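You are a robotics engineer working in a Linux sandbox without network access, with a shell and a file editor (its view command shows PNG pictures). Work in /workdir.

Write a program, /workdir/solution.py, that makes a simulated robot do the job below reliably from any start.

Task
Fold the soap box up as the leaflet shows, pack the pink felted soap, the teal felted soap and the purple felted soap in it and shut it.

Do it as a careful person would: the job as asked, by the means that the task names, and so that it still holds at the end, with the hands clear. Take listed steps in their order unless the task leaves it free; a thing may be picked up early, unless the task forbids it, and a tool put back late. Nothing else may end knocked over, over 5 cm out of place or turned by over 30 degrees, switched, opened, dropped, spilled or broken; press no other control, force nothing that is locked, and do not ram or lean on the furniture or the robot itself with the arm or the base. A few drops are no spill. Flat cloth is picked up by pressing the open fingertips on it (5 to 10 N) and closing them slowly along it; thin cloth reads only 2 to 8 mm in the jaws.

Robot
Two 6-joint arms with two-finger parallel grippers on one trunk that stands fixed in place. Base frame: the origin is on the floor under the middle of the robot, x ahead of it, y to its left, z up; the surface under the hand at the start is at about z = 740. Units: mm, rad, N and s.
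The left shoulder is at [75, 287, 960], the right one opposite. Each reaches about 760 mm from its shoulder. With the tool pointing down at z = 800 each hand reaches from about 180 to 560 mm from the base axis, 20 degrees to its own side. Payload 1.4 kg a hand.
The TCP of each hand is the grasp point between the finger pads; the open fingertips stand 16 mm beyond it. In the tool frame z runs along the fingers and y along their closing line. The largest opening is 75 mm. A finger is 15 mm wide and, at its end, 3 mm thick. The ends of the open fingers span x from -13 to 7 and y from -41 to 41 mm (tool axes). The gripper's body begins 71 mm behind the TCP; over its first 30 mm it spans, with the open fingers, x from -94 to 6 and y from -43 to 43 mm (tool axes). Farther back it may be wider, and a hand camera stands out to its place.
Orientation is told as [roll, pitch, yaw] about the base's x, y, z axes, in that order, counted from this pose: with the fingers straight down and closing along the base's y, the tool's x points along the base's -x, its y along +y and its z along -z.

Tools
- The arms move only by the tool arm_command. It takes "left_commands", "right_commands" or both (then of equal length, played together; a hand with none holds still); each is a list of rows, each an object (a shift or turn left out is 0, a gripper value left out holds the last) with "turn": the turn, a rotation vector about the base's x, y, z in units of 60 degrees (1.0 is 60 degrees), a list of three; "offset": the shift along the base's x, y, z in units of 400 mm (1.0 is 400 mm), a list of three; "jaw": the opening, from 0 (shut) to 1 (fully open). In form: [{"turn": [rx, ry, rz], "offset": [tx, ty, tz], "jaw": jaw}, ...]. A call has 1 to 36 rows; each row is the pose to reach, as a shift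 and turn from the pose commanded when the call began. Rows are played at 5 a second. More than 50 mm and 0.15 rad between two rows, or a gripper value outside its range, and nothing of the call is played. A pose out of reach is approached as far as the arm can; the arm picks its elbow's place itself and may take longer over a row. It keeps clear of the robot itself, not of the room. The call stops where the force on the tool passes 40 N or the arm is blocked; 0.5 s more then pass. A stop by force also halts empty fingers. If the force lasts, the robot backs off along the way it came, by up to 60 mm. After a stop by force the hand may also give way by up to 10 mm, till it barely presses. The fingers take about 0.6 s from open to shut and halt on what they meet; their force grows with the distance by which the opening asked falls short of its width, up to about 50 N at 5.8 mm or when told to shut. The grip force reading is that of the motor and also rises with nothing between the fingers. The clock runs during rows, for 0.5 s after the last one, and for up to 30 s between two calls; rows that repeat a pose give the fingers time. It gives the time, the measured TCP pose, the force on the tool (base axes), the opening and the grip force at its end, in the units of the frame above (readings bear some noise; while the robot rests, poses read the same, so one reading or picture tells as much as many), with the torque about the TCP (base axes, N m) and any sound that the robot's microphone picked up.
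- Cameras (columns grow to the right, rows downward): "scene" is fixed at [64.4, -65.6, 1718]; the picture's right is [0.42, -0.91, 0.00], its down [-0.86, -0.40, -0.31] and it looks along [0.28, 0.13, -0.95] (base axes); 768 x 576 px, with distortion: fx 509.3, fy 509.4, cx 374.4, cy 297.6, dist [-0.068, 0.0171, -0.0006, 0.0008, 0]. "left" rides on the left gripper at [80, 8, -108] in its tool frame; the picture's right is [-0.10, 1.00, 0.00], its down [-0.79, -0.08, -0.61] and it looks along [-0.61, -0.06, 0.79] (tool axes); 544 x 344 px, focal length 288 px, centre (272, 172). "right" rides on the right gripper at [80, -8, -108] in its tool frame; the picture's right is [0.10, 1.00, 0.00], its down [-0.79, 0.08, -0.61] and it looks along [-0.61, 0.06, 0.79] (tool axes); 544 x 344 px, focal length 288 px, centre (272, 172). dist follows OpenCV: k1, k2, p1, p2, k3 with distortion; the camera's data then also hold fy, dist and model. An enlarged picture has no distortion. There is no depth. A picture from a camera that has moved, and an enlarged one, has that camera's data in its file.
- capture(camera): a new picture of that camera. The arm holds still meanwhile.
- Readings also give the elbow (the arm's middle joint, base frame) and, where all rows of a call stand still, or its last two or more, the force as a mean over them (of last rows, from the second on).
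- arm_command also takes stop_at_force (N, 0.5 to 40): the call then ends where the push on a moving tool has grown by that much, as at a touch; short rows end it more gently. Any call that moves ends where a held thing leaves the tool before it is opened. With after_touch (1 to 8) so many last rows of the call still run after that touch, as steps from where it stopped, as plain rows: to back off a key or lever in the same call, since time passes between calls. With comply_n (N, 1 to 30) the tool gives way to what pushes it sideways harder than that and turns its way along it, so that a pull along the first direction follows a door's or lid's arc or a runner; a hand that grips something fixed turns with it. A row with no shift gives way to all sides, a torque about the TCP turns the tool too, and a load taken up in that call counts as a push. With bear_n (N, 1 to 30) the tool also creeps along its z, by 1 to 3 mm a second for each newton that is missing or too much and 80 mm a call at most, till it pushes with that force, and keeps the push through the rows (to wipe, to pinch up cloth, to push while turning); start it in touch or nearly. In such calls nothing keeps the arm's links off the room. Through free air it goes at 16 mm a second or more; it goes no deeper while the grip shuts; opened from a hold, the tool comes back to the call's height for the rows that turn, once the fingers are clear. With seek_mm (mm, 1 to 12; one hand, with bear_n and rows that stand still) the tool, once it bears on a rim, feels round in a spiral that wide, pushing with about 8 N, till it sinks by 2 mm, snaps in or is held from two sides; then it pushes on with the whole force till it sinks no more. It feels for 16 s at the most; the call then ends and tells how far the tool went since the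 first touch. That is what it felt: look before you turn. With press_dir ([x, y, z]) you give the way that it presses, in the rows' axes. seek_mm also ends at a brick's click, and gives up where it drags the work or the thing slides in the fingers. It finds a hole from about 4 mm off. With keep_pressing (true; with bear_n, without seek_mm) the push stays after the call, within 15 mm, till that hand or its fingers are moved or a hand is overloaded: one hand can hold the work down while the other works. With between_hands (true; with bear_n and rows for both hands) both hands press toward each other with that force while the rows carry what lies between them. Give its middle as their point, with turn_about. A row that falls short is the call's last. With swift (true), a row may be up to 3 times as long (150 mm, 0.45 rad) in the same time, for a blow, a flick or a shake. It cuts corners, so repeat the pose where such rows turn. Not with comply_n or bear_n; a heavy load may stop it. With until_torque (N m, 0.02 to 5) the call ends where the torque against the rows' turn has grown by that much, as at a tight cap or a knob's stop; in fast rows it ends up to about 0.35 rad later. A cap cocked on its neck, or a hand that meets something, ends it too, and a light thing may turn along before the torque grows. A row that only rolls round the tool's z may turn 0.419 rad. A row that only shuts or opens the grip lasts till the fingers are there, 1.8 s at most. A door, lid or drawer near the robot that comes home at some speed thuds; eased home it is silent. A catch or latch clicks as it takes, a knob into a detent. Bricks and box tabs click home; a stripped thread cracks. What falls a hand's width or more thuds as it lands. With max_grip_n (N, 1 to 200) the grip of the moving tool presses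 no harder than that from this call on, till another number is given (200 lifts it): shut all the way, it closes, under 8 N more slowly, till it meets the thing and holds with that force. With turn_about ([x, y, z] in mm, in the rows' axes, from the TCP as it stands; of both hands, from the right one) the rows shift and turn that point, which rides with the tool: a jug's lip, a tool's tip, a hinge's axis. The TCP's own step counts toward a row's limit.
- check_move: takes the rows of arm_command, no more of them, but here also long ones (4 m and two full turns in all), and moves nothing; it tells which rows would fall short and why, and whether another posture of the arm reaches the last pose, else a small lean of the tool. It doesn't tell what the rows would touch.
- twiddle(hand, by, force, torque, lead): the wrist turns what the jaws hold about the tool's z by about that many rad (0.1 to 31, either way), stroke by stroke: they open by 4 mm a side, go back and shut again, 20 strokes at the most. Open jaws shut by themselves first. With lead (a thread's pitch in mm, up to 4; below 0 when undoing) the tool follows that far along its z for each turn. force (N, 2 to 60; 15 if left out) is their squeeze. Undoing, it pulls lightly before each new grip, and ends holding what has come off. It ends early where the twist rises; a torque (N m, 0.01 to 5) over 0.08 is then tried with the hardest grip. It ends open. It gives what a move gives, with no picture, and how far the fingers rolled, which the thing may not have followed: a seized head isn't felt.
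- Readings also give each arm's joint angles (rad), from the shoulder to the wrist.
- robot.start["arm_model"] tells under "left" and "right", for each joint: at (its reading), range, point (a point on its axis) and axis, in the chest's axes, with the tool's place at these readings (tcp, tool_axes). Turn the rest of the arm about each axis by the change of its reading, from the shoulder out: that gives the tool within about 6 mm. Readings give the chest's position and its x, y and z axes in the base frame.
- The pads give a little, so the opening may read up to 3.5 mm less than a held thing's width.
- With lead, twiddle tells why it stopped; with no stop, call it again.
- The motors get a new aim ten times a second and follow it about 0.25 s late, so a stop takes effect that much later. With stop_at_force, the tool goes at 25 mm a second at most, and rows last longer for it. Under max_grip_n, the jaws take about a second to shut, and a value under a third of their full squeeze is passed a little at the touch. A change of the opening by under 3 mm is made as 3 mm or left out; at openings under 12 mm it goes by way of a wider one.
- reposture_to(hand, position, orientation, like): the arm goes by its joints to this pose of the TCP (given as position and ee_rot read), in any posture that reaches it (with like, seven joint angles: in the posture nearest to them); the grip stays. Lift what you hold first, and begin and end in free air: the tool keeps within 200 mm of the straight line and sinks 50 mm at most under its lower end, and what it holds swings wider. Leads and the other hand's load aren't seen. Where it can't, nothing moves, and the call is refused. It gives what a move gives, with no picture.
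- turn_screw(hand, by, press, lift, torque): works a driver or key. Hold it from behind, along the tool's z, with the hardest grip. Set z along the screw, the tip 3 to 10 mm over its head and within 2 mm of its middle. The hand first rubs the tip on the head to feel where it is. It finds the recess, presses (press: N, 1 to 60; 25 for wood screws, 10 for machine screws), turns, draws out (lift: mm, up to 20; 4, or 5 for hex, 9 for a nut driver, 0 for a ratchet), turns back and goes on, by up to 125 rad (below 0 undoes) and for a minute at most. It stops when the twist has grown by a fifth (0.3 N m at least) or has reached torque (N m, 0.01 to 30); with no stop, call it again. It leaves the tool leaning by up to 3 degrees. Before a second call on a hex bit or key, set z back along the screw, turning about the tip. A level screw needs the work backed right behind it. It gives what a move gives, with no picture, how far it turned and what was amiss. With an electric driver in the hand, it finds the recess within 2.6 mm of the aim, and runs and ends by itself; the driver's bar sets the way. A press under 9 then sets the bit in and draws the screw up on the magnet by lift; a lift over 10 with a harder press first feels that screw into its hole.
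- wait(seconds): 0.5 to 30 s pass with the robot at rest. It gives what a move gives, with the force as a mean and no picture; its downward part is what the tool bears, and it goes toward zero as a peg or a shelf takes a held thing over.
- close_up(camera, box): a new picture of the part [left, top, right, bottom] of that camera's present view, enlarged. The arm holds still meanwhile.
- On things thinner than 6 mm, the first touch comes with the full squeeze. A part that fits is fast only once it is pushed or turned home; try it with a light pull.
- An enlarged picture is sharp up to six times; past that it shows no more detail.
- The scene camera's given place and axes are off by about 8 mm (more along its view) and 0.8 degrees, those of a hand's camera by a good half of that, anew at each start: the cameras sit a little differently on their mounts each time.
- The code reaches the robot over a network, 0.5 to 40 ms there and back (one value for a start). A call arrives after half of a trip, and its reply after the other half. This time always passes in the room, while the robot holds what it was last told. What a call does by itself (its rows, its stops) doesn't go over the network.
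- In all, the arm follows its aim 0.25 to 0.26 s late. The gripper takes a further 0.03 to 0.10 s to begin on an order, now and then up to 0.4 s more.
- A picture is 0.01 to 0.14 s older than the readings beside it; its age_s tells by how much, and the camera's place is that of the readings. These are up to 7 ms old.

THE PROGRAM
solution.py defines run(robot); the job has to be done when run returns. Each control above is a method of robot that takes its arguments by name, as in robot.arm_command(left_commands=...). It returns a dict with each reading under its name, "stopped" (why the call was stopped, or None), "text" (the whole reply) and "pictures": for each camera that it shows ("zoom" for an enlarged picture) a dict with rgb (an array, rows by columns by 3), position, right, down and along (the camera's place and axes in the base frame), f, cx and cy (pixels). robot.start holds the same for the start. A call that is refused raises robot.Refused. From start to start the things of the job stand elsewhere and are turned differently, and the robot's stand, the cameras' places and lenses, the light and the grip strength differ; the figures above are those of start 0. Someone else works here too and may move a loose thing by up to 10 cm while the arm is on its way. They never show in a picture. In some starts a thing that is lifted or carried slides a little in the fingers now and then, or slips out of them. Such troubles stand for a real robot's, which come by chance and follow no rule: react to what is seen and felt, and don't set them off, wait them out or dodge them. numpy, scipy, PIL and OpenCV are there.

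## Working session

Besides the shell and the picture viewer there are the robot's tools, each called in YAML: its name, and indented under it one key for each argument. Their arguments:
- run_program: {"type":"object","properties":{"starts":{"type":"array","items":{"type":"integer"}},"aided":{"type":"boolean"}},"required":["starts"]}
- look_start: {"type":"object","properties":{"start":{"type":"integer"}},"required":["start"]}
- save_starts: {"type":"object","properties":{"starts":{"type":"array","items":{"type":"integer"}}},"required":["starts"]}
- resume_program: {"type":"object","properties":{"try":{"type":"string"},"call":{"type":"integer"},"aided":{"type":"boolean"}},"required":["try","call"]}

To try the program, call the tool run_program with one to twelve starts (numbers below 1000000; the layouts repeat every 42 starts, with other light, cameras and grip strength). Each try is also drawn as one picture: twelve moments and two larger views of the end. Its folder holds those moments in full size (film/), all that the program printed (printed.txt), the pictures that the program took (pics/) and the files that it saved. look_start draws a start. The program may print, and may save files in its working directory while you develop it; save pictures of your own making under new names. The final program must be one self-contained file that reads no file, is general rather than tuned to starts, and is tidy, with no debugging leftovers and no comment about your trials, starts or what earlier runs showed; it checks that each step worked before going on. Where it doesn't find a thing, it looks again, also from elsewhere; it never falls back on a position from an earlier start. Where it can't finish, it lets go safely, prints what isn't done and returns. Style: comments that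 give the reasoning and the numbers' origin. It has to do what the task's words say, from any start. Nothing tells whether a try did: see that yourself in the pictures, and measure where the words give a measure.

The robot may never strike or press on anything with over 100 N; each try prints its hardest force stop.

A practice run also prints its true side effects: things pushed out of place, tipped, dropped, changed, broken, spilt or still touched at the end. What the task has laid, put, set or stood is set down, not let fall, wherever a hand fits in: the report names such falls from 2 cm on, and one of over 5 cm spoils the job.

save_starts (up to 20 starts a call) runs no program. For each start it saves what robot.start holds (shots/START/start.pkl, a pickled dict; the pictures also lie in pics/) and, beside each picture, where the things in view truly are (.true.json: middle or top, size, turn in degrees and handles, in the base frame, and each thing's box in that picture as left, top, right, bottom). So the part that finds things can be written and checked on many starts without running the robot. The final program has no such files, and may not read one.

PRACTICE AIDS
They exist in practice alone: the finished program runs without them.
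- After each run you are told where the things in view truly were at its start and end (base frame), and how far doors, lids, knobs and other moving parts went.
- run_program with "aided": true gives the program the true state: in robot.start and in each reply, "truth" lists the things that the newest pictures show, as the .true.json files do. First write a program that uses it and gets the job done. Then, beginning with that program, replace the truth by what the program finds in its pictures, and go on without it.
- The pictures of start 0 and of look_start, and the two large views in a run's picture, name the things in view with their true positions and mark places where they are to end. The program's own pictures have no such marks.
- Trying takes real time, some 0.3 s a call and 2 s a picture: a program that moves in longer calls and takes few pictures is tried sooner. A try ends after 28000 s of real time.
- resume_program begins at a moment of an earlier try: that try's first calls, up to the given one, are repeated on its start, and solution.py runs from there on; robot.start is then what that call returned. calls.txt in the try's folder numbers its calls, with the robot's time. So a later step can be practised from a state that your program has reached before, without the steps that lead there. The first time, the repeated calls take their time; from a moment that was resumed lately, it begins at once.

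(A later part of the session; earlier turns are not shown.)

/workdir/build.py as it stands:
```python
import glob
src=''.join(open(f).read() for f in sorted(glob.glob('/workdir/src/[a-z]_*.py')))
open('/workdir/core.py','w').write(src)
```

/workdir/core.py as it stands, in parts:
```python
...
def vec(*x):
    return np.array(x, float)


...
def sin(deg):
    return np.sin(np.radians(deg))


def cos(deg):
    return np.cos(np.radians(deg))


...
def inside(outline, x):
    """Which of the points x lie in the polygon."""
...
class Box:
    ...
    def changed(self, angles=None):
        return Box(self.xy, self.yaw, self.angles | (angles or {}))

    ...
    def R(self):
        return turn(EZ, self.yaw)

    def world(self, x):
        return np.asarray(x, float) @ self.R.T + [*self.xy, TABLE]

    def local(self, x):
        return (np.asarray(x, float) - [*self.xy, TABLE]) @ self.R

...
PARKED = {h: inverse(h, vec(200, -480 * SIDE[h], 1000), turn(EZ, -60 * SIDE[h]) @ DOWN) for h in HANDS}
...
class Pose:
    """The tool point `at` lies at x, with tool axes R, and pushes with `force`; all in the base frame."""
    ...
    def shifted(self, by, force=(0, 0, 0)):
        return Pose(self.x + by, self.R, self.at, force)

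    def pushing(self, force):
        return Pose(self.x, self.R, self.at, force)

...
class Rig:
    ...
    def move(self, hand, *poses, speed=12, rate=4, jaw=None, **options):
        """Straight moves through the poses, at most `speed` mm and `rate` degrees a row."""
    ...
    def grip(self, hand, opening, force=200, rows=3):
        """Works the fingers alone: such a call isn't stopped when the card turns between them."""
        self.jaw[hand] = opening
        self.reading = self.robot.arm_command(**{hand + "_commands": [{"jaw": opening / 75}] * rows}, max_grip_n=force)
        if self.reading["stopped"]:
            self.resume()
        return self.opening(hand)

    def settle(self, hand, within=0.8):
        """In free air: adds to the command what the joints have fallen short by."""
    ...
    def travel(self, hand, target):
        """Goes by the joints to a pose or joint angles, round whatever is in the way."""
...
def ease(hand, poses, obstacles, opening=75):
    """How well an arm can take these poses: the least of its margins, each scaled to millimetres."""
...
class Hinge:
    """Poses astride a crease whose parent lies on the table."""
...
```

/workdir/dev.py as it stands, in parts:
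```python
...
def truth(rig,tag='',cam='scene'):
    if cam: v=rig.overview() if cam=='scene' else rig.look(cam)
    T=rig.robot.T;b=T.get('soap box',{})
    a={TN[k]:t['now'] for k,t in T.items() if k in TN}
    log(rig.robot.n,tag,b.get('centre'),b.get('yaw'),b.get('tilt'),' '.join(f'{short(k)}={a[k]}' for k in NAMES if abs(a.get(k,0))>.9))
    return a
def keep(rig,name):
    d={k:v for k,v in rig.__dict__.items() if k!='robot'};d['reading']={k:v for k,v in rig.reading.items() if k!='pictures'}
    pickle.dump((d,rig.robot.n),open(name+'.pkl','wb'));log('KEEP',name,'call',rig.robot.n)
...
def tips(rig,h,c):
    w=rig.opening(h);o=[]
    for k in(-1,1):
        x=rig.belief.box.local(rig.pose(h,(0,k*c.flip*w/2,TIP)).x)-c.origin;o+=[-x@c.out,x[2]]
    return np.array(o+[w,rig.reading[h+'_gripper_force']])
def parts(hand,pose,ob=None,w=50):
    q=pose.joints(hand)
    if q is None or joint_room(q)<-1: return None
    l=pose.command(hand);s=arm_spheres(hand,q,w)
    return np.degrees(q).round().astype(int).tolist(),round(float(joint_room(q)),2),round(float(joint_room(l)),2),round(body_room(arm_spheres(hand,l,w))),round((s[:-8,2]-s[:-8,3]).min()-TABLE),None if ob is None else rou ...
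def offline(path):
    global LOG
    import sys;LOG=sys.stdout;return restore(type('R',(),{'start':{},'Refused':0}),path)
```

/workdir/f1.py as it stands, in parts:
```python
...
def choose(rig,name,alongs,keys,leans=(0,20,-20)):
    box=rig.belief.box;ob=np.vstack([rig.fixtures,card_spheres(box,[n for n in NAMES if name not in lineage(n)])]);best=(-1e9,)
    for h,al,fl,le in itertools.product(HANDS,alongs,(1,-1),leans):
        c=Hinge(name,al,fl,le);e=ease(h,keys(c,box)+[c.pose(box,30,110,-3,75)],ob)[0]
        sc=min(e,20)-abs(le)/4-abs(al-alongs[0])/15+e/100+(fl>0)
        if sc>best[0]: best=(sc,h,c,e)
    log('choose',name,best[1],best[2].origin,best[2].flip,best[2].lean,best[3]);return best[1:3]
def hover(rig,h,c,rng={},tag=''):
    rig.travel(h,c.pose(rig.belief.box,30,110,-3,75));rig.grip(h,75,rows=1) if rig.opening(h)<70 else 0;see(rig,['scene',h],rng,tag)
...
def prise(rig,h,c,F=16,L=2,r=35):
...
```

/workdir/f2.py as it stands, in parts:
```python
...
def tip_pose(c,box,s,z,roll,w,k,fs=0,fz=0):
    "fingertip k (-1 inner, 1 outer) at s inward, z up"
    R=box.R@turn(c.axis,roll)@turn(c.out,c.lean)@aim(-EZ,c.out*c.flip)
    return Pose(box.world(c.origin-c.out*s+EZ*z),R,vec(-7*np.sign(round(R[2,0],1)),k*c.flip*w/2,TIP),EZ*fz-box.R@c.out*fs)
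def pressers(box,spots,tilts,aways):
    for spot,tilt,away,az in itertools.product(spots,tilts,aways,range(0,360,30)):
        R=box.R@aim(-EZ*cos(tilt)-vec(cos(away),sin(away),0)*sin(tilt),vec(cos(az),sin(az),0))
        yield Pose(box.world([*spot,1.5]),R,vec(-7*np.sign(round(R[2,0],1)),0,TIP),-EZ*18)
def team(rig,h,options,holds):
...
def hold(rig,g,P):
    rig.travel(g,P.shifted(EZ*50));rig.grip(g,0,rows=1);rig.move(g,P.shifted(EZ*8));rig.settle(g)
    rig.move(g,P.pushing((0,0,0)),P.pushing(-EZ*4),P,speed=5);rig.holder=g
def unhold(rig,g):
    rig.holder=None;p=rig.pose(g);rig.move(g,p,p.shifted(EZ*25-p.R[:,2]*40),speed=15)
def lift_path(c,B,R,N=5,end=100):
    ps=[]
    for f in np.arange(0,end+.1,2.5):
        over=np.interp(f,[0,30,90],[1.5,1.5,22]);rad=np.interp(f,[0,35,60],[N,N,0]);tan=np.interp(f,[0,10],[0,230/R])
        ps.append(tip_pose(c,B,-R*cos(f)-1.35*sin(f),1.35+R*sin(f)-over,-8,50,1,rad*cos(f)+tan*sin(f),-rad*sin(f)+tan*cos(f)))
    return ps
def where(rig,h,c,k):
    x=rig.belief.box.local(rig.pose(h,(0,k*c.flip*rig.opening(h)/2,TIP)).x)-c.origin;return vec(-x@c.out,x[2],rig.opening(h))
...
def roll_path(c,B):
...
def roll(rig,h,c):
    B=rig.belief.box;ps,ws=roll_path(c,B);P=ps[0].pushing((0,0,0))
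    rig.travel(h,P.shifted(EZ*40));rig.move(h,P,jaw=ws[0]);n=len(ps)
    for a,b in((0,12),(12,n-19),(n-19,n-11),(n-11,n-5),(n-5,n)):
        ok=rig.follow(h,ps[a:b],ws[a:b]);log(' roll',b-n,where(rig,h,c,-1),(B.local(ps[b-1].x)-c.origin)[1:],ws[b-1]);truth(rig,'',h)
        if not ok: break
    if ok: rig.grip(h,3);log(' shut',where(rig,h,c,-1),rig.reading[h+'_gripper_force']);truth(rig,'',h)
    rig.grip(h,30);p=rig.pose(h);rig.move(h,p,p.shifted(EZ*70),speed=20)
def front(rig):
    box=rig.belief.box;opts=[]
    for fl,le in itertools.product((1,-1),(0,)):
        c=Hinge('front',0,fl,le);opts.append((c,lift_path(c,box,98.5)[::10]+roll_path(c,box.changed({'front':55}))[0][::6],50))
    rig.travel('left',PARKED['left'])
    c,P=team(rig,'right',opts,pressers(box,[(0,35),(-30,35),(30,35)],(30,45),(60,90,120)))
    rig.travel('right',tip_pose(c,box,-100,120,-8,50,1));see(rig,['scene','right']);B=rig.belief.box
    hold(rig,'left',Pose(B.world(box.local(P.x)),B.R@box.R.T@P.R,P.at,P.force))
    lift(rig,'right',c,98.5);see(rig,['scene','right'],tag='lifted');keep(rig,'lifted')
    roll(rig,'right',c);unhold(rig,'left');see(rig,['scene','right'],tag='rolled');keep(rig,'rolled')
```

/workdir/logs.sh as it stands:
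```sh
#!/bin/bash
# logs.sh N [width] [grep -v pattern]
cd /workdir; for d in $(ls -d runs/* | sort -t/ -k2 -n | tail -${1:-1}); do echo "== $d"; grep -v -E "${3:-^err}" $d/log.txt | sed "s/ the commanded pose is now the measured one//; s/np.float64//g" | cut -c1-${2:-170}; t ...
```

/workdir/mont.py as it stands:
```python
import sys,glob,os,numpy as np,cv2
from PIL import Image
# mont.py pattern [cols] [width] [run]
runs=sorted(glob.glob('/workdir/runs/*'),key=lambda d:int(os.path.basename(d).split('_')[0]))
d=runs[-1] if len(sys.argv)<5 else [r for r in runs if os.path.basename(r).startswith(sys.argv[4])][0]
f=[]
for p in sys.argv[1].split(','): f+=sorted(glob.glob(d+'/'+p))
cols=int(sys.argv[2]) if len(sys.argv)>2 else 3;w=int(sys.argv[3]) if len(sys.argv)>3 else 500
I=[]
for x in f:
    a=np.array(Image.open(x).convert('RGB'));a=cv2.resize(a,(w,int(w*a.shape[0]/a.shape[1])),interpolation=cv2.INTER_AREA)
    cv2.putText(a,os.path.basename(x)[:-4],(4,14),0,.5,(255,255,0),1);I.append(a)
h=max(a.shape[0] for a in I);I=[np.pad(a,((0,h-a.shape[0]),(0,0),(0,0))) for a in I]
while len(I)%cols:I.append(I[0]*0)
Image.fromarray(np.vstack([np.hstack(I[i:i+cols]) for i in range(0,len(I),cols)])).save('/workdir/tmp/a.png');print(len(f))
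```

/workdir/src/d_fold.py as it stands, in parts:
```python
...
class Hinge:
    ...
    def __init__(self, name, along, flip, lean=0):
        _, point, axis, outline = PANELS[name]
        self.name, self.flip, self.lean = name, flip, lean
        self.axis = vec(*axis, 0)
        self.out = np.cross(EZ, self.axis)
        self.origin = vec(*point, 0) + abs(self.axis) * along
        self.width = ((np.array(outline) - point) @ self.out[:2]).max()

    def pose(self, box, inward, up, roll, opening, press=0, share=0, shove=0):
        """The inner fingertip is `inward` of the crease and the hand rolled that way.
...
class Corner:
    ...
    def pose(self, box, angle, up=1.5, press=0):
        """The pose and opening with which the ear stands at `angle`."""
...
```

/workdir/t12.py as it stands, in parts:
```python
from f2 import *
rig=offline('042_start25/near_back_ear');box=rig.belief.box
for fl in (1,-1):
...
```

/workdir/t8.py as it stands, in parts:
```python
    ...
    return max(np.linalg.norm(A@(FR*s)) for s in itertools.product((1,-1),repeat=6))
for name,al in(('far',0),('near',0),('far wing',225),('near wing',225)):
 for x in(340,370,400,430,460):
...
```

View /workdir/start0/pics/000_scene.png

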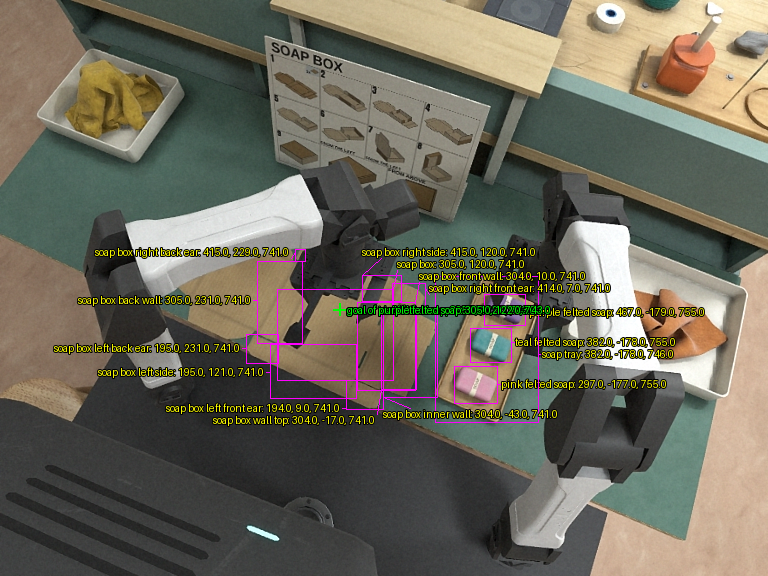

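```bash
cd /workdir && cat > t13.py <<'E'
from f2 import *
rig=offline('042_start25/near_back_ear');box0=rig.belief.box
for xy,yaw in (((386,190),-7),((386,190),0),((360,150),0),((360,100),0),((386,150),15),((386,190),25),((386,150),-20)):
  box=Box(xy,yaw,box0.angles);print(xy,yaw)
  for h in HANDS:
    for fl in (1,-1):
      o=[]
      for le in (-25,-15,0,15,25):
        c=Hinge('front',0,fl,le)
        o.append((round(ease(h,lift_path(c,box,98.5)[::10],rig.fixtures,50)[0]),round(ease(h,roll_path(c,box.changed({'front':55}))[0][::6],rig.fixtures,50)[0])))
      print('  ',h,fl,o)
E
python3 t13.py
```

```text
(386, 190) -7
   left 1 [(-1000, -1000), (-1000, -1000), (-1000, -1000), (-1000, -1000), (-1000, -1000)]
   left -1 [(-1000, -1000), (1, -1000), (57, -8), (59, 68), (48, 50)]
   right 1 [(-1000, -1000), (-1000, -1000), (-1000, -1000), (-10, -1000), (0, 2)]
   right -1 [(-1000, -1000), (-1000, -1000), (-1000, -1000), (57, 63), (57, 43)]
(386, 190) 0
   left 1 [(-1000, -1000), (-1000, -1000), (-1000, -1000), (-1000, -1000), (-1000, -1000)]
   left -1 [(-1000, -1000), (-19, -1000), (57, -1000), (59, 39), (57, 64)]
   right 1 [(-1000, -1000), (-1000, -1000), (-1000, -1000), (-1000, -1000), (-1000, -1000)]
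   right -1 [(-1000, -1000), (-1000, -1000), (-1000, -1000), (44, 68), (57, 56)]
(360, 150) 0
   left 1 [(-1000, -1000), (-1000, -1000), (-1000, -1000), (-1000, -1000), (-1000, -1000)]
   left -1 [(-1000, -1000), (-1000, -1000), (49, -1000), (58, 8), (39, 39)]
   right 1 [(-1000, -1000), (-1000, -1000), (-1000, -1000), (-1000, -1000), (-1000, -1000)]
   right -1 [(-1000, -1000), (-1000, -1000), (57, 66), (59, 52), (51, 30)]
(360, 100) 0
   left 1 [(-1000, -1000), (-1000, -1000), (-1000, -1000), (-1000, -1000), (-1000, -1000)]
   left -1 [(-1000, -1000), (-1000, -1000), (4, -1000), (59, -1000), (41, -17)]
   right 1 [(-1000, -1000), (-1000, -1000), (-1000, -1000), (-1000, -1000), (-1000, -1000)]
   right -1 [(-1000, -1000), (18, 42), (57, 66), (59, 52), (52, 30)]
(386, 150) 15
   left 1 [(-1000, -1000), (-1000, -1000), (-1000, -1000), (-1000, -1000), (-1000, -1000)]
   left -1 [(-1000, -1000), (-1000, -1000), (-15, -1000), (58, -1000), (57, -1000)]
   right 1 [(-1000, -1000), (-1000, -1000), (-1000, -1000), (-1000, -1000), (-1000, -1000)]
   right -1 [(-1000, -1000), (-1000, -1000), (-1000, -1000), (59, 68), (57, 67)]
(386, 190) 25
   left 1 [(-1000, -1000), (-1000, -1000), (-1000, -1000), (-1000, -1000), (-3, 3)]
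   left -1 [(-1000, -1000), (-1000, -1000), (3, -1000), (59, -1000), (57, -1000)]
   right 1 [(-1000, -1000), (-1000, -1000), (-1000, -1000), (-1000, -1000), (-1000, -1000)]
   right -1 [(-1000, -1000), (-1000, -1000), (-1000, -1000), (-1000, -1000), (57, 67)]
(386, 150) -20
   left 1 [(-1000, -1000), (-1000, -1000), (-1000, -1000), (-1000, -1000), (-1000, -1000)]
   left -1 [(-1000, -1000), (3, -1000), (57, 11), (40, 53), (24, 16)]
   right 1 [(-1000, -1000), (1, -7), (27, 24), (36, 31), (20, 9)]
   right -1 [(-1000, -1000), (20, 47), (57, 66), (48, 41), (33, 19)]
```

```bash
cd /workdir && sed -i 's/itertools.product((1,-1),(0,)):/itertools.product((1,-1),(0,15)):/' f2.py && cat > t14.py <<'E'
from f2 import *
rig=offline('042_start25/near_back_ear');box=rig.belief.box;opts=[]
for fl,le in itertools.product((1,-1),(0,15)):
    c=Hinge('front',0,fl,le);opts.append((c,lift_path(c,box,98.5)[::10]+roll_path(c,box.changed({'front':55}))[0][::6],50))
t=time.time();team(rig,'right',opts,pressers(box,[(0,35),(-30,35),(30,35)],(30,45),(60,90,120)));print(time.time()-t)
E
python3 t14.py
```

```text
team 1 87 18.7 -1 15 [  0.  -86.5   0. ] [-0.  35.   1.5] [ 0.4 -0.6 -0.7] [-0.9  0.  -0.4]
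0.7738456726074219
```

resume_program:
  try: "042_start25"
  call: 261
  aided: true

```text
start 25: the program ran to its end; ended at 506 s after 47 calls; force stops 0; side effects: none; picture: runs/043_start25/film.png
truly, at the start (base frame, mm): soap box middle [388.0, 188.0, 741.0], turned -5.0 degrees; pink felted soap middle [485.0, -131.0, 755.0], turned -97.0 degrees; soap box inside top [388.0, 190.0, 743.0], turned -5.0 degrees; teal felted soap middle [569.0, -140.0, 755.0], turned -97.0 degrees; purple felted soap middle [654.0, -150.0, 755.0], turned -97.0 degrees; soap box left front ear middle [268.0, 87.0, 741.0], turned to -0.0 degrees (shut 90.0, open 0.0); soap box left side middle [278.0, 199.0, 741.0], turned to 0.0 degrees (shut 90.0, open 0.0); soap box front wall middle [377.0, 79.0, 741.0], turned to -0.0 degrees (shut 90.0, open 0.0); soap box wall top middle [375.0, 52.0, 741.0], turned to -0.0 degrees (shut 90.0, open 0.0); soap box inner wall middle [372.0, 26.0, 741.0], turned to 0.0 degrees (shut 90.0, open 0.0); soap box left back ear middle [289.0, 308.0, 741.0], turned to 0.0 degrees (shut 90.0, open 0.0); soap box right front ear middle [487.0, 66.0, 741.0], turned to -0.0 degrees (shut 90.0, open 0.0); soap box back wall middle [398.0, 298.0, 741.0], turned to -0.0 degrees (shut 90.0, open 0.0); soap box right side middle [497.0, 178.0, 741.0], turned to 0.0 degrees (shut 90.0, open 0.0); soap box right back ear middle [508.0, 287.0, 741.0], turned to 0.0 degrees (shut 90.0, open 0.0); soap box left lid wing middle [309.0, 415.0, 741.0], turned to 0.0 degrees (shut 90.0, open 0.0)
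truly, at the end (base frame, mm): soap box middle [382.0, 189.0, 742.0], turned -7.0 degrees; pink felted soap middle [485.0, -131.0, 755.0], turned -97.0 degrees; soap box inside top [383.0, 191.0, 743.0], turned -7.0 degrees; teal felted soap middle [569.0, -140.0, 755.0], turned -97.0 degrees; purple felted soap middle [654.0, -150.0, 755.0], turned -97.0 degrees; soap box left back ear middle [326.0, 287.0, 771.0], turned to 74.7 degrees (shut 90.0, open 0.0); soap box back wall middle [396.0, 299.0, 742.0], turned to 0.0 degrees (shut 90.0, open 0.0); soap box right front ear middle [436.0, 90.0, 771.0], turned to 72.1 degrees (shut 90.0, open 0.0); soap box left front ear middle [305.0, 106.0, 772.0], turned to 71.3 degrees (shut 90.0, open 0.0); soap box front wall middle [369.0, 80.0, 742.0], turned to 0.0 degrees (shut 90.0, open 0.0); soap box wall top middle [366.0, 53.0, 742.0], turned to 0.1 degrees (shut 90.0, open 0.0); soap box left side middle [290.0, 201.0, 764.0], turned to 73.9 degrees (shut 90.0, open 0.0); soap box inner wall middle [362.0, 27.0, 742.0], turned to -0.1 degrees (shut 90.0, open 0.0); soap box right back ear middle [489.0, 287.0, 764.0], turned to -3.4 degrees (shut 90.0, open 0.0); soap box right side middle [474.0, 178.0, 764.0], turned to 75.7 degrees (shut 90.0, open 0.0); soap box lid middle [409.0, 403.0, 742.0], turned to -0.0 degrees (shut 90.0, open 0.0)
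truly, parts that move: soap box left front ear turns from 90 (shut) to 0 (open) degrees: -0 at the start, -6 to 122 on the way, 71.3 at the end; soap box left side turns from 90 (shut) to 0 (open) degrees: 0 at the start, 0 to 92.1 on the way, 73.9 at the end; soap box front wall turns from 90 (shut) to 0 (open) degrees: -0 at the start, -0.4 to 0.6 on the way, 0 at the end; soap box wall top turns from 90 (shut) to 0 (open) degrees: -0 at the start, -0.5 to 0.3 on the way, 0.1 at the end; soap box inner wall turns from 90 (shut) to 0 (open) degrees: 0 at the start, -0.3 to 0 on the way, -0.1 at the end; soap box left back ear turns from 90 (shut) to 0 (open) degrees: 0 at the start, 0 to 74.8 on the way, 74.7 at the end; soap box right front ear turns from 90 (shut) to 0 (open) degrees: -0 at the start, -3.4 to 123.2 on the way, 72.1 at the end; soap box back wall turns from 90 (shut) to 0 (open) degrees: -0 at the start, -0 to 0.1 on the way, 0 at the end
```

```bash
cd /workdir && ./logs.sh 1 200; python3 mont.py 'o*.jpg' 2 600
```

```text
== runs/043_start25
team 1 87 18.7 -1 15 [  0.  -86.5   0. ] [-0.  35.   1.5] [ 0.4 -0.6 -0.7] [-0.9  0.  -0.4]
265  [382.0, 190.0, 742.0] -7.0 0 far=75.7 FFE=72.2 FBE=-3.4 near=73.9 NFE=71.3 NBE=74.8
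   seen [388.  190.5] -7.0 {} [744. 958.]
 at edge [-100.4    0.4   50.7]
 30 [-44.7  63.3  50.2]
282  [382.0, 190.0, 741.0] -7.0 0 far=75.7 FFE=72.1 FBE=-3.4 near=73.9 NFE=71.3 NBE=74.7
 up [34.4 84.  50.2]
285  [382.0, 189.0, 741.0] -7.0 0 far=75.7 FFE=72.1 FBE=-3.4 near=73.9 NFE=71.3 NBE=74.7
289 lifted [382.0, 189.0, 741.0] -7.0 0 far=75.7 FFE=72.1 FBE=-3.4 near=73.9 NFE=71.3 NBE=74.7
   seen [389.8 189.4] -7.0 {} [622. 954.]
KEEP lifted call 289
 roll -31 [24.4 93.3 25.3] [10.1 84.3] 25.9
293  [382.0, 189.0, 741.0] -7.0 0 far=75.7 FFE=72.1 FBE=-3.4 near=73.9 NFE=71.3 NBE=74.7
 roll -19 [12.4 28.5 43. ] [33.3 57.5] 42.2
295  [382.0, 189.0, 741.0] -7.0 0 far=75.7 FFE=72.1 FBE=-3.4 near=73.9 NFE=71.3 NBE=74.7
 roll -11 [ 9.7 16.3 36.9] [32.8 34.6] 37.7
297  [382.0, 189.0, 741.0] -7.0 0 far=75.7 FFE=72.1 FBE=-3.4 near=73.9 NFE=71.3 NBE=74.7
 roll -5 [10.3 10.5 24. ] [22.  20.6] 23.8
299  [382.0, 189.0, 741.0] -7.0 0 far=75.7 FFE=72.1 FBE=-3.4 near=73.9 NFE=71.3 NBE=74.7
 roll 0 [10. 18. 10.] [ 8.4 14.4] 9.7
301  [382.0, 189.0, 741.0] -7.0 0 far=75.7 FFE=72.1 FBE=-3.4 near=73.9 NFE=71.3 NBE=74.7
 shut [ 6.8 17.4  4. ] 0.0
303  [382.0, 189.0, 741.0] -7.0 0 far=75.7 FFE=72.1 FBE=-3.4 near=73.9 NFE=71.3 NBE=74.7
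308 rolled [382.0, 189.0, 742.0] -7.0 0 far=75.7 FFE=72.1 FBE=-3.4 near=73.9 NFE=71.3 NBE=74.7
   seen [387.1 190.3] -6.8 {} [552. 951.]
KEEP rolled call 308
6
```

View /workdir/tmp/a.png

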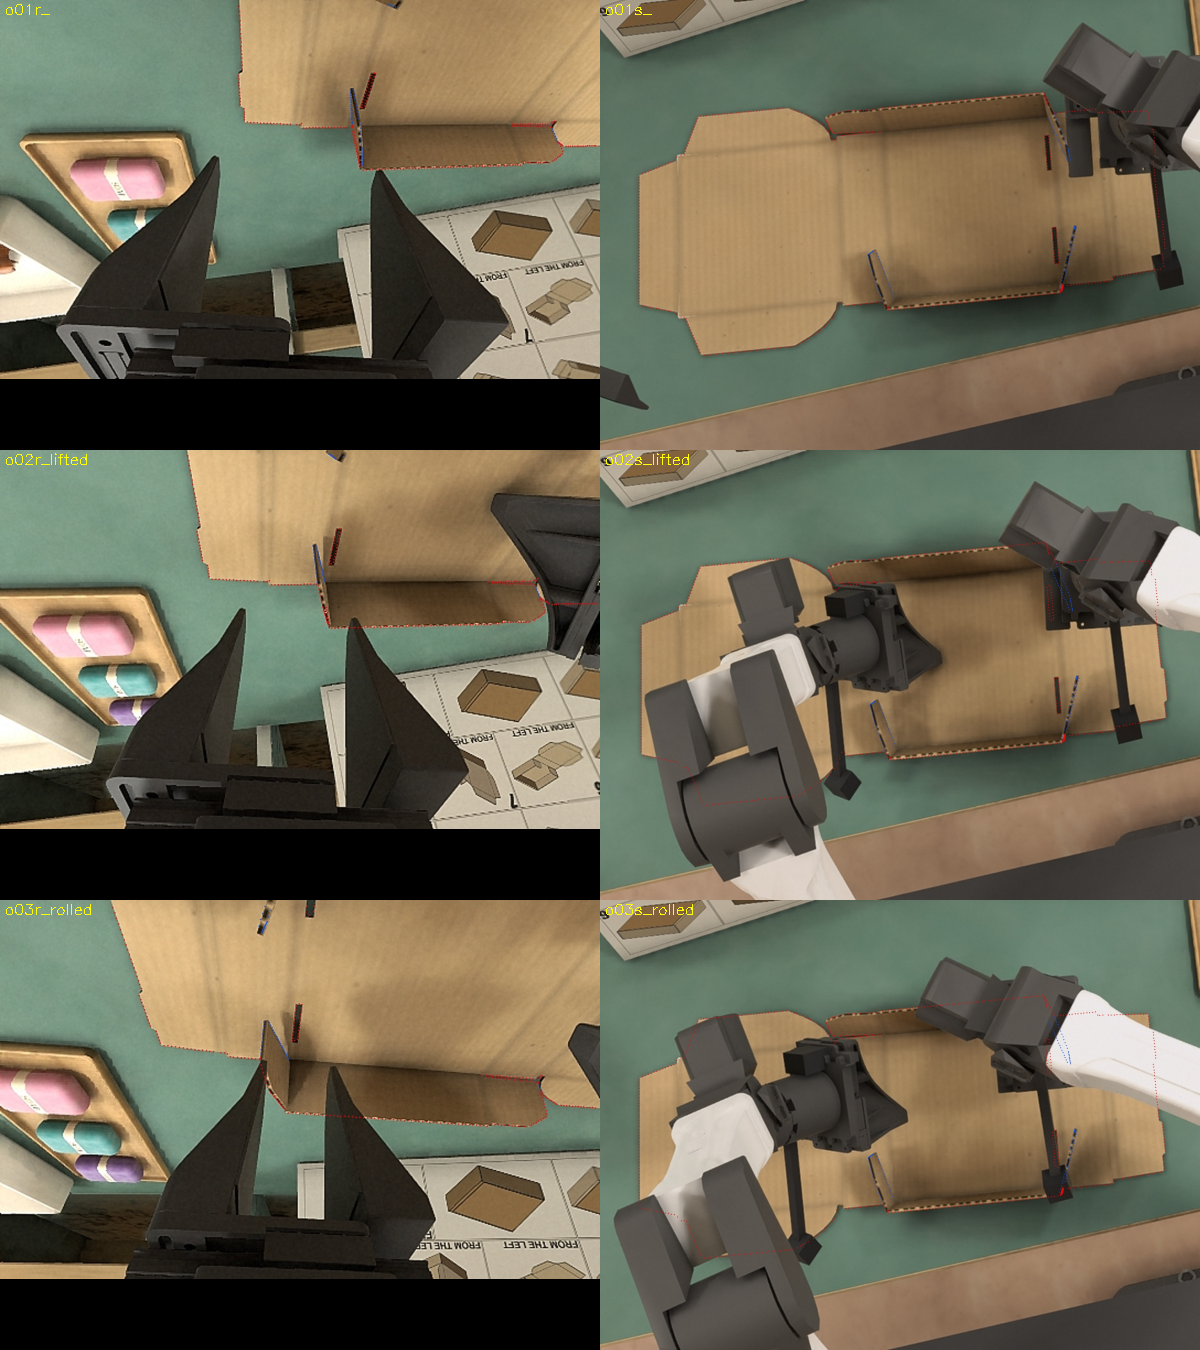

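```bash
cd /workdir && python3 - <<'E'
s=open('src/d_fold.py').read()
s=s.replace('''        self.width = ((np.array(outline) - point) @ self.out[:2]).max()
''','''        self.width = 0.5 * inside(outline, (self.origin + np.arange(0.25, 170, 0.5)[:, None] * self.out)[:, :2]).sum()
''')
open('src/d_fold.py','w').write(s)
s=open('f2.py').read()
s=s[:s.index('def front(rig):')]+'''
def dirn(a): return vec(-cos(a),sin(a))
def carry_path(c,B,ell,f1=95,phi=140,n=20):
    ps=[]
    for f,P in np.linspace((0,90),(f1,phi),n):
        x=vec(0,1.35)+47*dirn(f)+7*dirn((f+P)/2)+ell*dirn(P)
        ps.append(tip_pose(c,B,*x,P-90,0,0,*(dirn(f+90)*np.interp(f,[0,30],[0,3]))))
    return ps
def raise_end(rig,h,c,goal=25):
    for k in range(5):
        hover(rig,h,c,{c.name:(0,70)} if k else {},'pr')
        if rig.belief.box.angles[c.name]+rig.belief.box.angles['top']*(c.name=='inner')>goal: return
        prise(rig,h,c)
def front(rig,stage=0):
    box=rig.belief.box;opts=[]
    for fl,le in itertools.product((1,-1),(0,15)):
        c=Hinge('front',0,fl,le);opts.append((c,carry_path(c,box,5)[::4]+roll_path(c,box.changed({'front':55}))[0][::6],50))
    c,P=team(rig,'right',opts,pressers(box,[(0,35),(-30,35),(30,35)],(30,45),(60,90,120)));h='right'
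    ci=Hinge('inner',0,c.flip,c.lean)
    if stage<1:
        rig.travel('left',PARKED['left']);raise_end(rig,h,ci);keep(rig,'prised')
    if stage<2:
        B=rig.belief.box
        hold(rig,'left',Pose(B.world(box.local(P.x)),B.R@box.R.T@P.R,P.at,P.force))
        w=ci.width*cos(B.angles['inner']+B.angles['top'])+18
        rig.move(h,ci.pose(B,10,9,-5,w),speed=10,jaw=w,max_grip_n=200);rig.settle(h)
        rig.move(h,ci.pose(B,9,3,-5,w,2),speed=4);rig.grip(h,0,rows=5);log(' pinch',tips(rig,h,ci));truth(rig,'',h)
        ell=np.clip(tips(rig,h,ci)[1]-6,0,35);ps=carry_path(c,B,ell)
        ok=rig.move(h,*ps[:10]);truth(rig,'',h);ok=ok and rig.move(h,*ps[10:]);log(' top',where(rig,h,c,0));rig.robot.wait(seconds=5);truth(rig,'',h)
        if ok: rig.move(h,*ps[-1:10:-1],ps[11].pushing((0,0,0)))
        rig.grip(h,30);p=rig.pose(h);rig.move(h,p,p.shifted(-p.R[:,2]*60),speed=15)
        see(rig,['scene','right'],tag='lifted');keep(rig,'lifted')
    roll(rig,'right',c);unhold(rig,'left');see(rig,['scene','right'],tag='rolled');keep(rig,'rolled')
'''
open('f2.py','w').write(s)
E
python3 build.py; python3 - <<'E'
from f2 import *
rig=offline('042_start25/near_back_ear');box=rig.belief.box;opts=[]
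for fl,le in itertools.product((1,-1),(0,15)):
    c=Hinge('front',0,fl,le);opts.append((c,carry_path(c,box,5)[::4]+roll_path(c,box.changed({'front':55}))[0][::6],50))
team(rig,'right',opts,pressers(box,[(0,35),(-30,35),(30,35)],(30,45),(60,90,120)))
print([Hinge(n,a,1).width for n,a in(('inner',0),('inner',45),('near',0),('flap',0),('far wing',220))])
E
```

```text
Traceback (most recent call last):
  File "<stdin>", line 5, in <module>
  File "/workdir/f2.py", line 20, in team
    H.sort(key=lambda x:-x[0]);best=max(((min(a[0],b[0],gap(a[2],b[2])-10),a[1],b[1]) for a in W for b in H[:60]),key=lambda x:x[0])
                                    ~~~^^^^^^^^^^^^^^^^^^^^^^^^^^^^^^^^^^^^^^^^^^^^^^^^^^^^^^^^^^^^^^^^^^^^^^^^^^^^^^^^^^^^^^^^^^^^^
ValueError: max() iterable argument is empty
```

```bash
cd /workdir && python3 - <<'E'
from f2 import *
rig=offline('042_start25/near_back_ear');box=rig.belief.box;opts=[]
for h in HANDS:
  for fl,le in itertools.product((-1,),(0,15,25,35)):
    c=Hinge('front',0,fl,le);print(h,le,[round(ease(h,[p],rig.fixtures)[0]) for p in carry_path(c,box,5)[::2]])
c=Hinge('front',0,-1,15)
for p in carry_path(c,box,5)[::3]: print(parts('right',p))
print([Hinge(n,a,1).width for n,a in(('inner',0),('inner',45),('near',0),('flap',0),('far wing',220))])
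E
```

```text
left 0 [70, 74, 77, 79, 80, 79, 76, 71, 65, 57]
left 15 [73, 77, 80, 81, 82, 81, 78, 73, 67, 59]
left 25 [57, 61, 64, 67, 68, 69, 71, 72, 66, 58]
left 35 [44, 48, 52, 55, 56, 57, 58, 58, 59, 55]
right 0 [70, 51, -1000, -1000, -1000, -1000, -1000, -1000, -1000, -1000]
right 15 [73, 75, 70, -8, -1000, -1000, -1000, -1000, -1000, -1000]
right 25 [55, 58, 61, 63, -1000, -1000, -1000, -1000, -1000, -1000]
right 35 [42, 45, 48, 50, 51, -1000, -1000, -1000, -1000, -1000]
([48, 53, 76, 43, 102, 54], 0.79, 0.79, 73, 73, None)
([50, 60, 58, 60, 107, 56], 0.5, 0.5, 76, 80, None)
([52, 78, 22, 86, 111, 58], 0.04, 0.06, 78, 85, None)
None
None
None
None
[np.float64(44.5), np.float64(47.5), np.float64(47.0), np.float64(37.0), np.float64(38.5)]
```

```bash
cd /workdir && python3 - <<'E'
from f2 import *
rig=offline('042_start25/near_back_ear');box=rig.belief.box;opts=[]
for phi in (80,90,100):
  for fl,le in itertools.product((-1,),(15,25)):
    c=Hinge('front',0,fl,le);print(phi,le,[round(ease('right',[p],rig.fixtures)[0]) for p in carry_path(c,box,5,88,phi)[1::2]])
E
sed -i 's/f1=95,phi=140/f1=85,phi=90/' f2.py; sed -i 's/itertools.product((1,-1),(0,15)):/itertools.product((1,-1),(0,15,25)):/' f2.py
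```

```text
80 15 [73, 74, 76, 77, 101, 103, 103, 103, 104, 104]
80 25 [56, 58, 60, 62, 62, 62, 62, 62, 62, 62]
90 15 [73, 75, 76, 78, 103, 104, 104, 100, 91, 82]
90 25 [56, 58, 60, 62, 63, 63, 63, 63, 64, 64]
100 15 [73, 75, 76, 78, 93, 76, 57, 22, -1000, -1000]
100 25 [56, 58, 61, 62, 63, 63, 64, 64, 62, 13]
```

resume_program:
  try: "042_start25"
  call: 261
  aided: true

```text
start 25: the program crashed; ended at 457 s after 13 calls; force stops 0; side effects: soap box roll is still touched; soap box inner is still touched; picture: runs/044_start25/film.png
truly, at the start (base frame, mm): soap box middle [388.0, 188.0, 741.0], turned -5.0 degrees; pink felted soap middle [485.0, -131.0, 755.0], turned -97.0 degrees; soap box inside top [388.0, 190.0, 743.0], turned -5.0 degrees; teal felted soap middle [569.0, -140.0, 755.0], turned -97.0 degrees; purple felted soap middle [654.0, -150.0, 755.0], turned -97.0 degrees; soap box left front ear middle [268.0, 87.0, 741.0], turned to -0.0 degrees (shut 90.0, open 0.0); soap box left side middle [278.0, 199.0, 741.0], turned to 0.0 degrees (shut 90.0, open 0.0); soap box front wall middle [377.0, 79.0, 741.0], turned to -0.0 degrees (shut 90.0, open 0.0); soap box wall top middle [375.0, 52.0, 741.0], turned to -0.0 degrees (shut 90.0, open 0.0); soap box inner wall middle [372.0, 26.0, 741.0], turned to 0.0 degrees (shut 90.0, open 0.0); soap box left back ear middle [289.0, 308.0, 741.0], turned to 0.0 degrees (shut 90.0, open 0.0); soap box right front ear middle [487.0, 66.0, 741.0], turned to -0.0 degrees (shut 90.0, open 0.0); soap box back wall middle [398.0, 298.0, 741.0], turned to -0.0 degrees (shut 90.0, open 0.0); soap box right side middle [497.0, 178.0, 741.0], turned to 0.0 degrees (shut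 90.0, open 0.0); soap box right back ear middle [508.0, 287.0, 741.0], turned to 0.0 degrees (shut 90.0, open 0.0); soap box left lid wing middle [309.0, 415.0, 741.0], turned to 0.0 degrees (shut 90.0, open 0.0)
truly, at the end (base frame, mm): soap box middle [382.0, 189.0, 742.0], turned -7.0 degrees; pink felted soap middle [485.0, -131.0, 755.0], turned -97.0 degrees; soap box inside top [382.0, 191.0, 743.0], turned -7.0 degrees; teal felted soap middle [569.0, -140.0, 755.0], turned -97.0 degrees; purple felted soap middle [654.0, -150.0, 755.0], turned -97.0 degrees; soap box inner wall middle [362.0, 27.0, 741.0], turned to 0.2 degrees (shut 90.0, open 0.0); soap box wall top middle [365.0, 53.0, 741.0], turned to -0.0 degrees (shut 90.0, open 0.0); soap box front wall middle [369.0, 79.0, 742.0], turned to -0.2 degrees (shut 90.0, open 0.0); soap box right front ear middle [436.0, 89.0, 771.0], turned to 72.1 degrees (shut 90.0, open 0.0); soap box left front ear middle [305.0, 105.0, 772.0], turned to 71.3 degrees (shut 90.0, open 0.0); soap box right side middle [474.0, 178.0, 764.0], turned to 75.7 degrees (shut 90.0, open 0.0); soap box left side middle [290.0, 200.0, 764.0], turned to 73.9 degrees (shut 90.0, open 0.0); soap box left back ear middle [325.0, 287.0, 771.0], turned to 74.6 degrees (shut 90.0, open 0.0); soap tray middle [569.0, -140.0, 746.0], turned -97.0 degrees; soap box back wall middle [396.0, 298.0, 742.0], turned to 0.0 degrees (shut 90.0, open 0.0); soap box right back ear middle [489.0, 286.0, 764.0], turned to -3.4 degrees (shut 90.0, open 0.0)
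truly, parts that move: soap box left front ear turns from 90 (shut) to 0 (open) degrees: -0 at the start, -0 to 71.3 on the way, 71.3 at the end; soap box left side turns from 90 (shut) to 0 (open) degrees: 0 at the start, 0 to 73.9 on the way, 73.9 at the end; soap box front wall turns from 90 (shut) to 0 (open) degrees: -0 at the start, -0.3 to -0 on the way, -0.2 at the end; soap box wall top turns from 90 (shut) to 0 (open) degrees: -0 at the start, -0 to 0.3 on the way, -0 at the end; soap box inner wall turns from 90 (shut) to 0 (open) degrees: 0 at the start, 0 to 0.2 on the way, 0.2 at the end; soap box left back ear turns from 90 (shut) to 0 (open) degrees: 0 at the start, 0 to 74.8 on the way, 74.6 at the end; soap box right front ear turns from 90 (shut) to 0 (open) degrees: -0 at the start, -0 to 72.2 on the way, 72.1 at the end; soap box back wall turns from 90 (shut) to 0 (open) degrees: -0 at the start, -0 to 0.1 on the way, 0 at the end
Traceback (most recent call last):
  File "solution.py", line 4, in run
    rig=restore(robot,'042_start25/near_back_ear');front(rig)
                                                   ~~~~~^^^^^
  File "/workdir/f2.py", line 81, in front
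    rig.travel('left',PARKED['left']);raise_end(rig,h,ci);keep(rig,'prised')
                                      ~~~~~~~~~^^^^^^^^^^
  File "/workdir/f2.py", line 73, in raise_end
    prise(rig,h,c)
    ~~~~~^^^^^^^^^
  File "/workdir/f1.py", line 20, in prise
    ok=rig.move(h,c.pose(B,2,1.5,r,w+3,F,0,L),rate=2,speed=8);log(' rolled',tips(rig,h,c))
  File "/workdir/core.py", line 735, in move
    (p0, R0), (p1, R1) = forward(hand, start.command(hand)), forward(hand, pose.command(hand))
                                                                           ~~~~~~~~~~~~^^^^^^
  File "/workdir/core.py", line 619, in command
    raise GiveUp("a pose is out of reach")
core.GiveUp: a pose is out of reach
```

```bash
cd /workdir && ./logs.sh 1 200; python3 mont.py 'o*lifted.jpg,o*rolled.jpg' 2 600
```

```text
== runs/044_start25
team 3 87 19.2 -1 25 [  0.  -86.5   0. ] [30.  35.   1.5] [ 0.2 -0.4 -0.9] [-1.   0.  -0.3]
265 pr [382.0, 190.0, 742.0] -7.0 0 far=75.7 FFE=72.2 FBE=-3.4 near=73.9 NFE=71.3 NBE=74.8
   seen [389.2 190.4] -6.9 {} [696. 937.]
 near [  2.1   5.  -47.2   2.5  49.4   0.4]
 pressed [  4.1   5.6 -45.2   3.2  49.4   0.1]
 clamp 43.5 [  1.1   5.3 -44.    3.3  45.1  11.3]
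                                                                           ~~~~~~~~~~~~^^^^^^
  File "/workdir/core.py", line 619, in command
    raise GiveUp("a pose is out of reach")
core.GiveUp: a pose is out of reachTraceback (most recent call last):
  File "/workdir/mont.py", line 13, in <module>
    h=max(a.shape[0] for a in I);I=[np.pad(a,((0,h-a.shape[0]),(0,0),(0,0))) for a in I]
ValueError: max() iterable argument is empty
```

View /workdir/tmp/a.png

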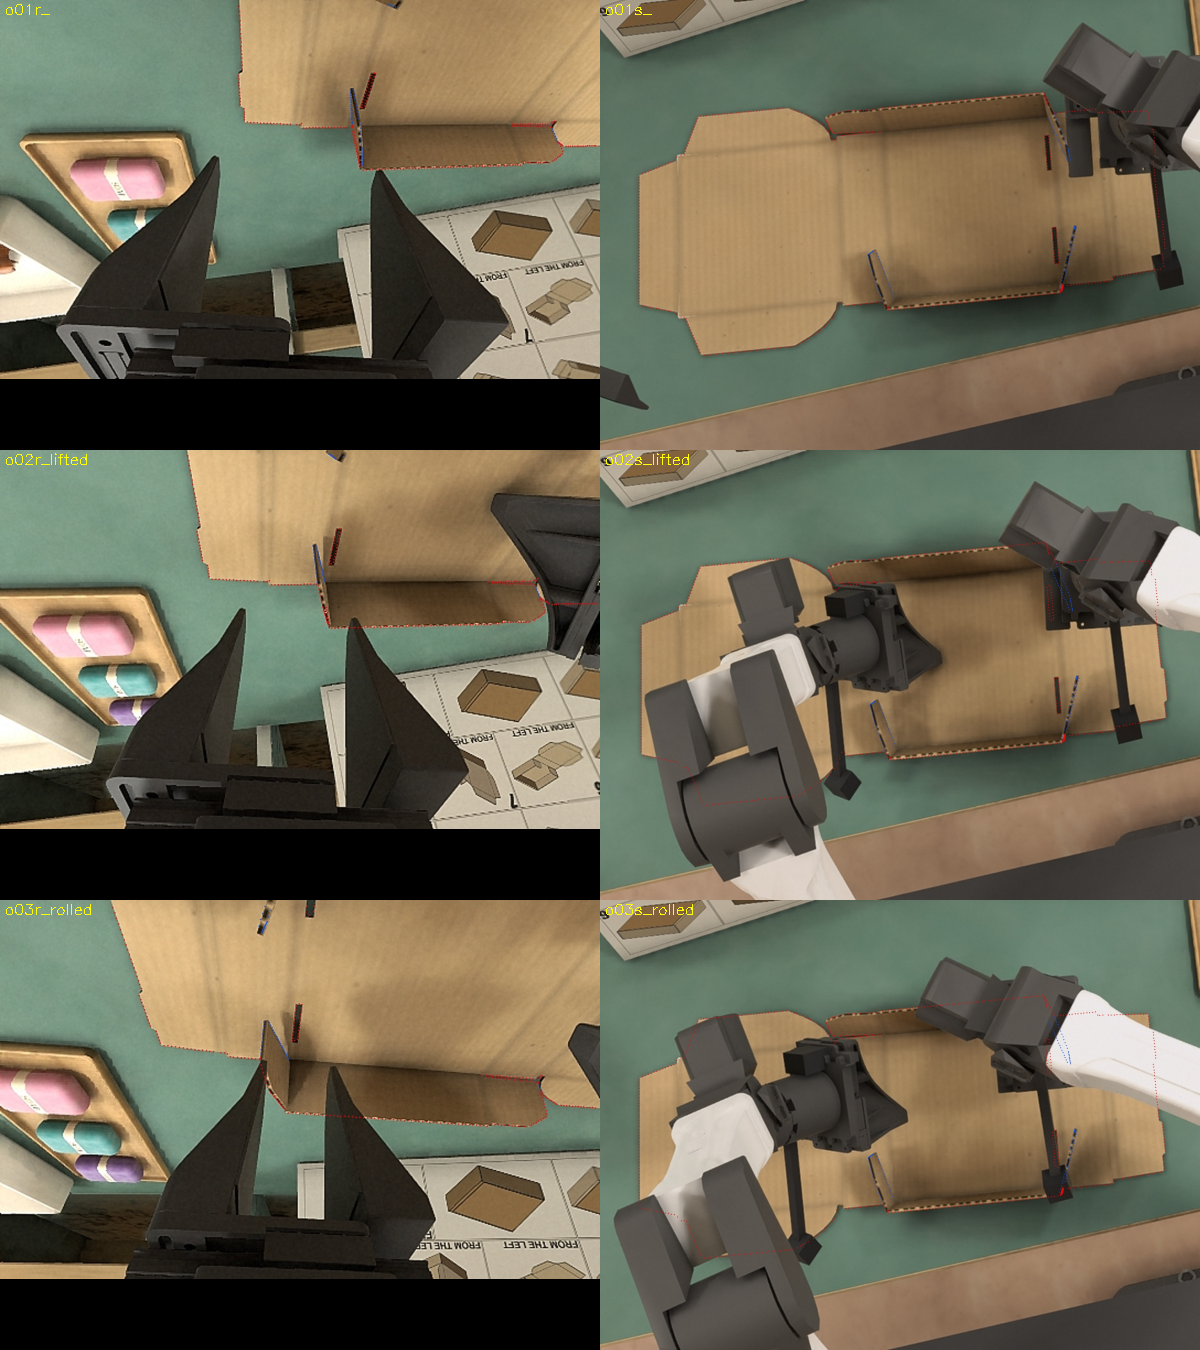

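```bash
cd /workdir && python3 - <<'E'
s=open('f2.py').read()
s=s.replace("""rig.travel('left',PARKED['left']);raise_end(rig,h,ci);keep(rig,'prised')""","""g,cp=choose(rig,'inner',(0,),lambda c,b:[c.pose(b,10,1,-3,64,16,.15,2),c.pose(b,2,1,35,50,16,0,2)]);rig.travel(OTHER[g],PARKED[OTHER[g]]);raise_end(rig,g,cp);keep(rig,'prised')""")
s=s.replace("""        B=rig.belief.box
        hold(""","""        rig.travel('left',PARKED['left']);hover(rig,h,ci);B=rig.belief.box
        hold(""")
s=s.replace("min(a[0],b[0],gap(a[2],b[2])-10),a[1]","min(a[0],b[0],gap(a[2],b[2])-10,12)-abs(a[1].lean)/5+b[0]/100,a[1]")
open('f2.py','w').write(s)
E
```

```text
(no output)
```

resume_program:
  try: "042_start25"
  call: 261
  aided: true

```text
start 25: the program ran to its end; ended at 617 s after 128 calls; force stops 0; side effects: none; picture: runs/045_start25/film.png
truly, at the start (base frame, mm): soap box middle [388.0, 188.0, 741.0], turned -5.0 degrees; pink felted soap middle [485.0, -131.0, 755.0], turned -97.0 degrees; soap box inside top [388.0, 190.0, 743.0], turned -5.0 degrees; teal felted soap middle [569.0, -140.0, 755.0], turned -97.0 degrees; purple felted soap middle [654.0, -150.0, 755.0], turned -97.0 degrees; soap box left front ear middle [268.0, 87.0, 741.0], turned to -0.0 degrees (shut 90.0, open 0.0); soap box left side middle [278.0, 199.0, 741.0], turned to 0.0 degrees (shut 90.0, open 0.0); soap box front wall middle [377.0, 79.0, 741.0], turned to -0.0 degrees (shut 90.0, open 0.0); soap box wall top middle [375.0, 52.0, 741.0], turned to -0.0 degrees (shut 90.0, open 0.0); soap box inner wall middle [372.0, 26.0, 741.0], turned to 0.0 degrees (shut 90.0, open 0.0); soap box left back ear middle [289.0, 308.0, 741.0], turned to 0.0 degrees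 (shut 90.0, open 0.0); soap box right front ear middle [487.0, 66.0, 741.0], turned to -0.0 degrees (shut 90.0, open 0.0); soap box back wall middle [398.0, 298.0, 741.0], turned to -0.0 degrees (shut 90.0, open 0.0); soap box right side middle [497.0, 178.0, 741.0], turned to 0.0 degrees (shut 90.0, open 0.0); soap box right back ear middle [508.0, 287.0, 741.0], turned to 0.0 degrees (shut 90.0, open 0.0); soap box left lid wing middle [309.0, 415.0, 741.0], turned to 0.0 degrees (shut 90.0, open 0.0)
truly, at the end (base frame, mm): soap box middle [383.0, 194.0, 742.0], turned -6.0 degrees; pink felted soap middle [485.0, -131.0, 755.0], turned -97.0 degrees; soap box inside top [383.0, 196.0, 743.0], turned -6.0 degrees; teal felted soap middle [569.0, -140.0, 755.0], turned -97.0 degrees; purple felted soap middle [654.0, -150.0, 755.0], turned -97.0 degrees; soap box left back ear middle [325.0, 292.0, 771.0], turned to 74.4 degrees (shut 90.0, open 0.0); soap box back wall middle [395.0, 304.0, 742.0], turned to 0.0 degrees (shut 90.0, open 0.0); soap box front wall middle [371.0, 86.0, 748.0], turned to 14.8 degrees (shut 90.0, open 0.0); soap box right front ear middle [438.0, 96.0, 771.0], turned to 72.3 degrees (shut 90.0, open 0.0); soap box left front ear middle [307.0, 110.0, 772.0], turned to 71.5 degrees (shut 90.0, open 0.0); soap box inner wall middle [366.0, 41.0, 772.0], turned to 32.9 degrees (shut 90.0, open 0.0); soap box wall top middle [368.0, 60.0, 754.0], turned to -0.1 degrees (shut 90.0, open 0.0); soap box left side middle [291.0, 205.0, 764.0], turned to 73.8 degrees (shut 90.0, open 0.0); soap box right back ear middle [489.0, 293.0, 764.0], turned to -3.4 degrees (shut 90.0, open 0.0); soap box right side middle [475.0, 184.0, 764.0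], turned to 75.0 degrees (shut 90.0, open 0.0); soap box lid middle [407.0, 408.0, 742.0], turned to -0.0 degrees (shut 90.0, open 0.0)
truly, parts that move: soap box left front ear turns from 90 (shut) to 0 (open) degrees: -0 at the start, -0 to 85.4 on the way, 71.5 at the end; soap box left side turns from 90 (shut) to 0 (open) degrees: 0 at the start, 0 to 73.9 on the way, 73.8 at the end; soap box front wall turns from 90 (shut) to 0 (open) degrees: -0 at the start, -0.3 to 77.6 on the way, 14.8 at the end; soap box wall top turns from 90 (shut) to 0 (open) degrees: -0 at the start, -1.8 to 9.2 on the way, -0.1 at the end; soap box inner wall turns from 90 (shut) to 0 (open) degrees: 0 at the start, 0 to 75.3 on the way, 32.9 at the end; soap box left back ear turns from 90 (shut) to 0 (open) degrees: 0 at the start, 0 to 74.8 on the way, 74.4 at the end; soap box right front ear turns from 90 (shut) to 0 (open) degrees: -0 at the start, -0 to 85.7 on the way, 72.3 at the end; soap box back wall turns from 90 (shut) to 0 (open) degrees: -0 at the start, -0 to 0.1 on the way, 0 at the end
```

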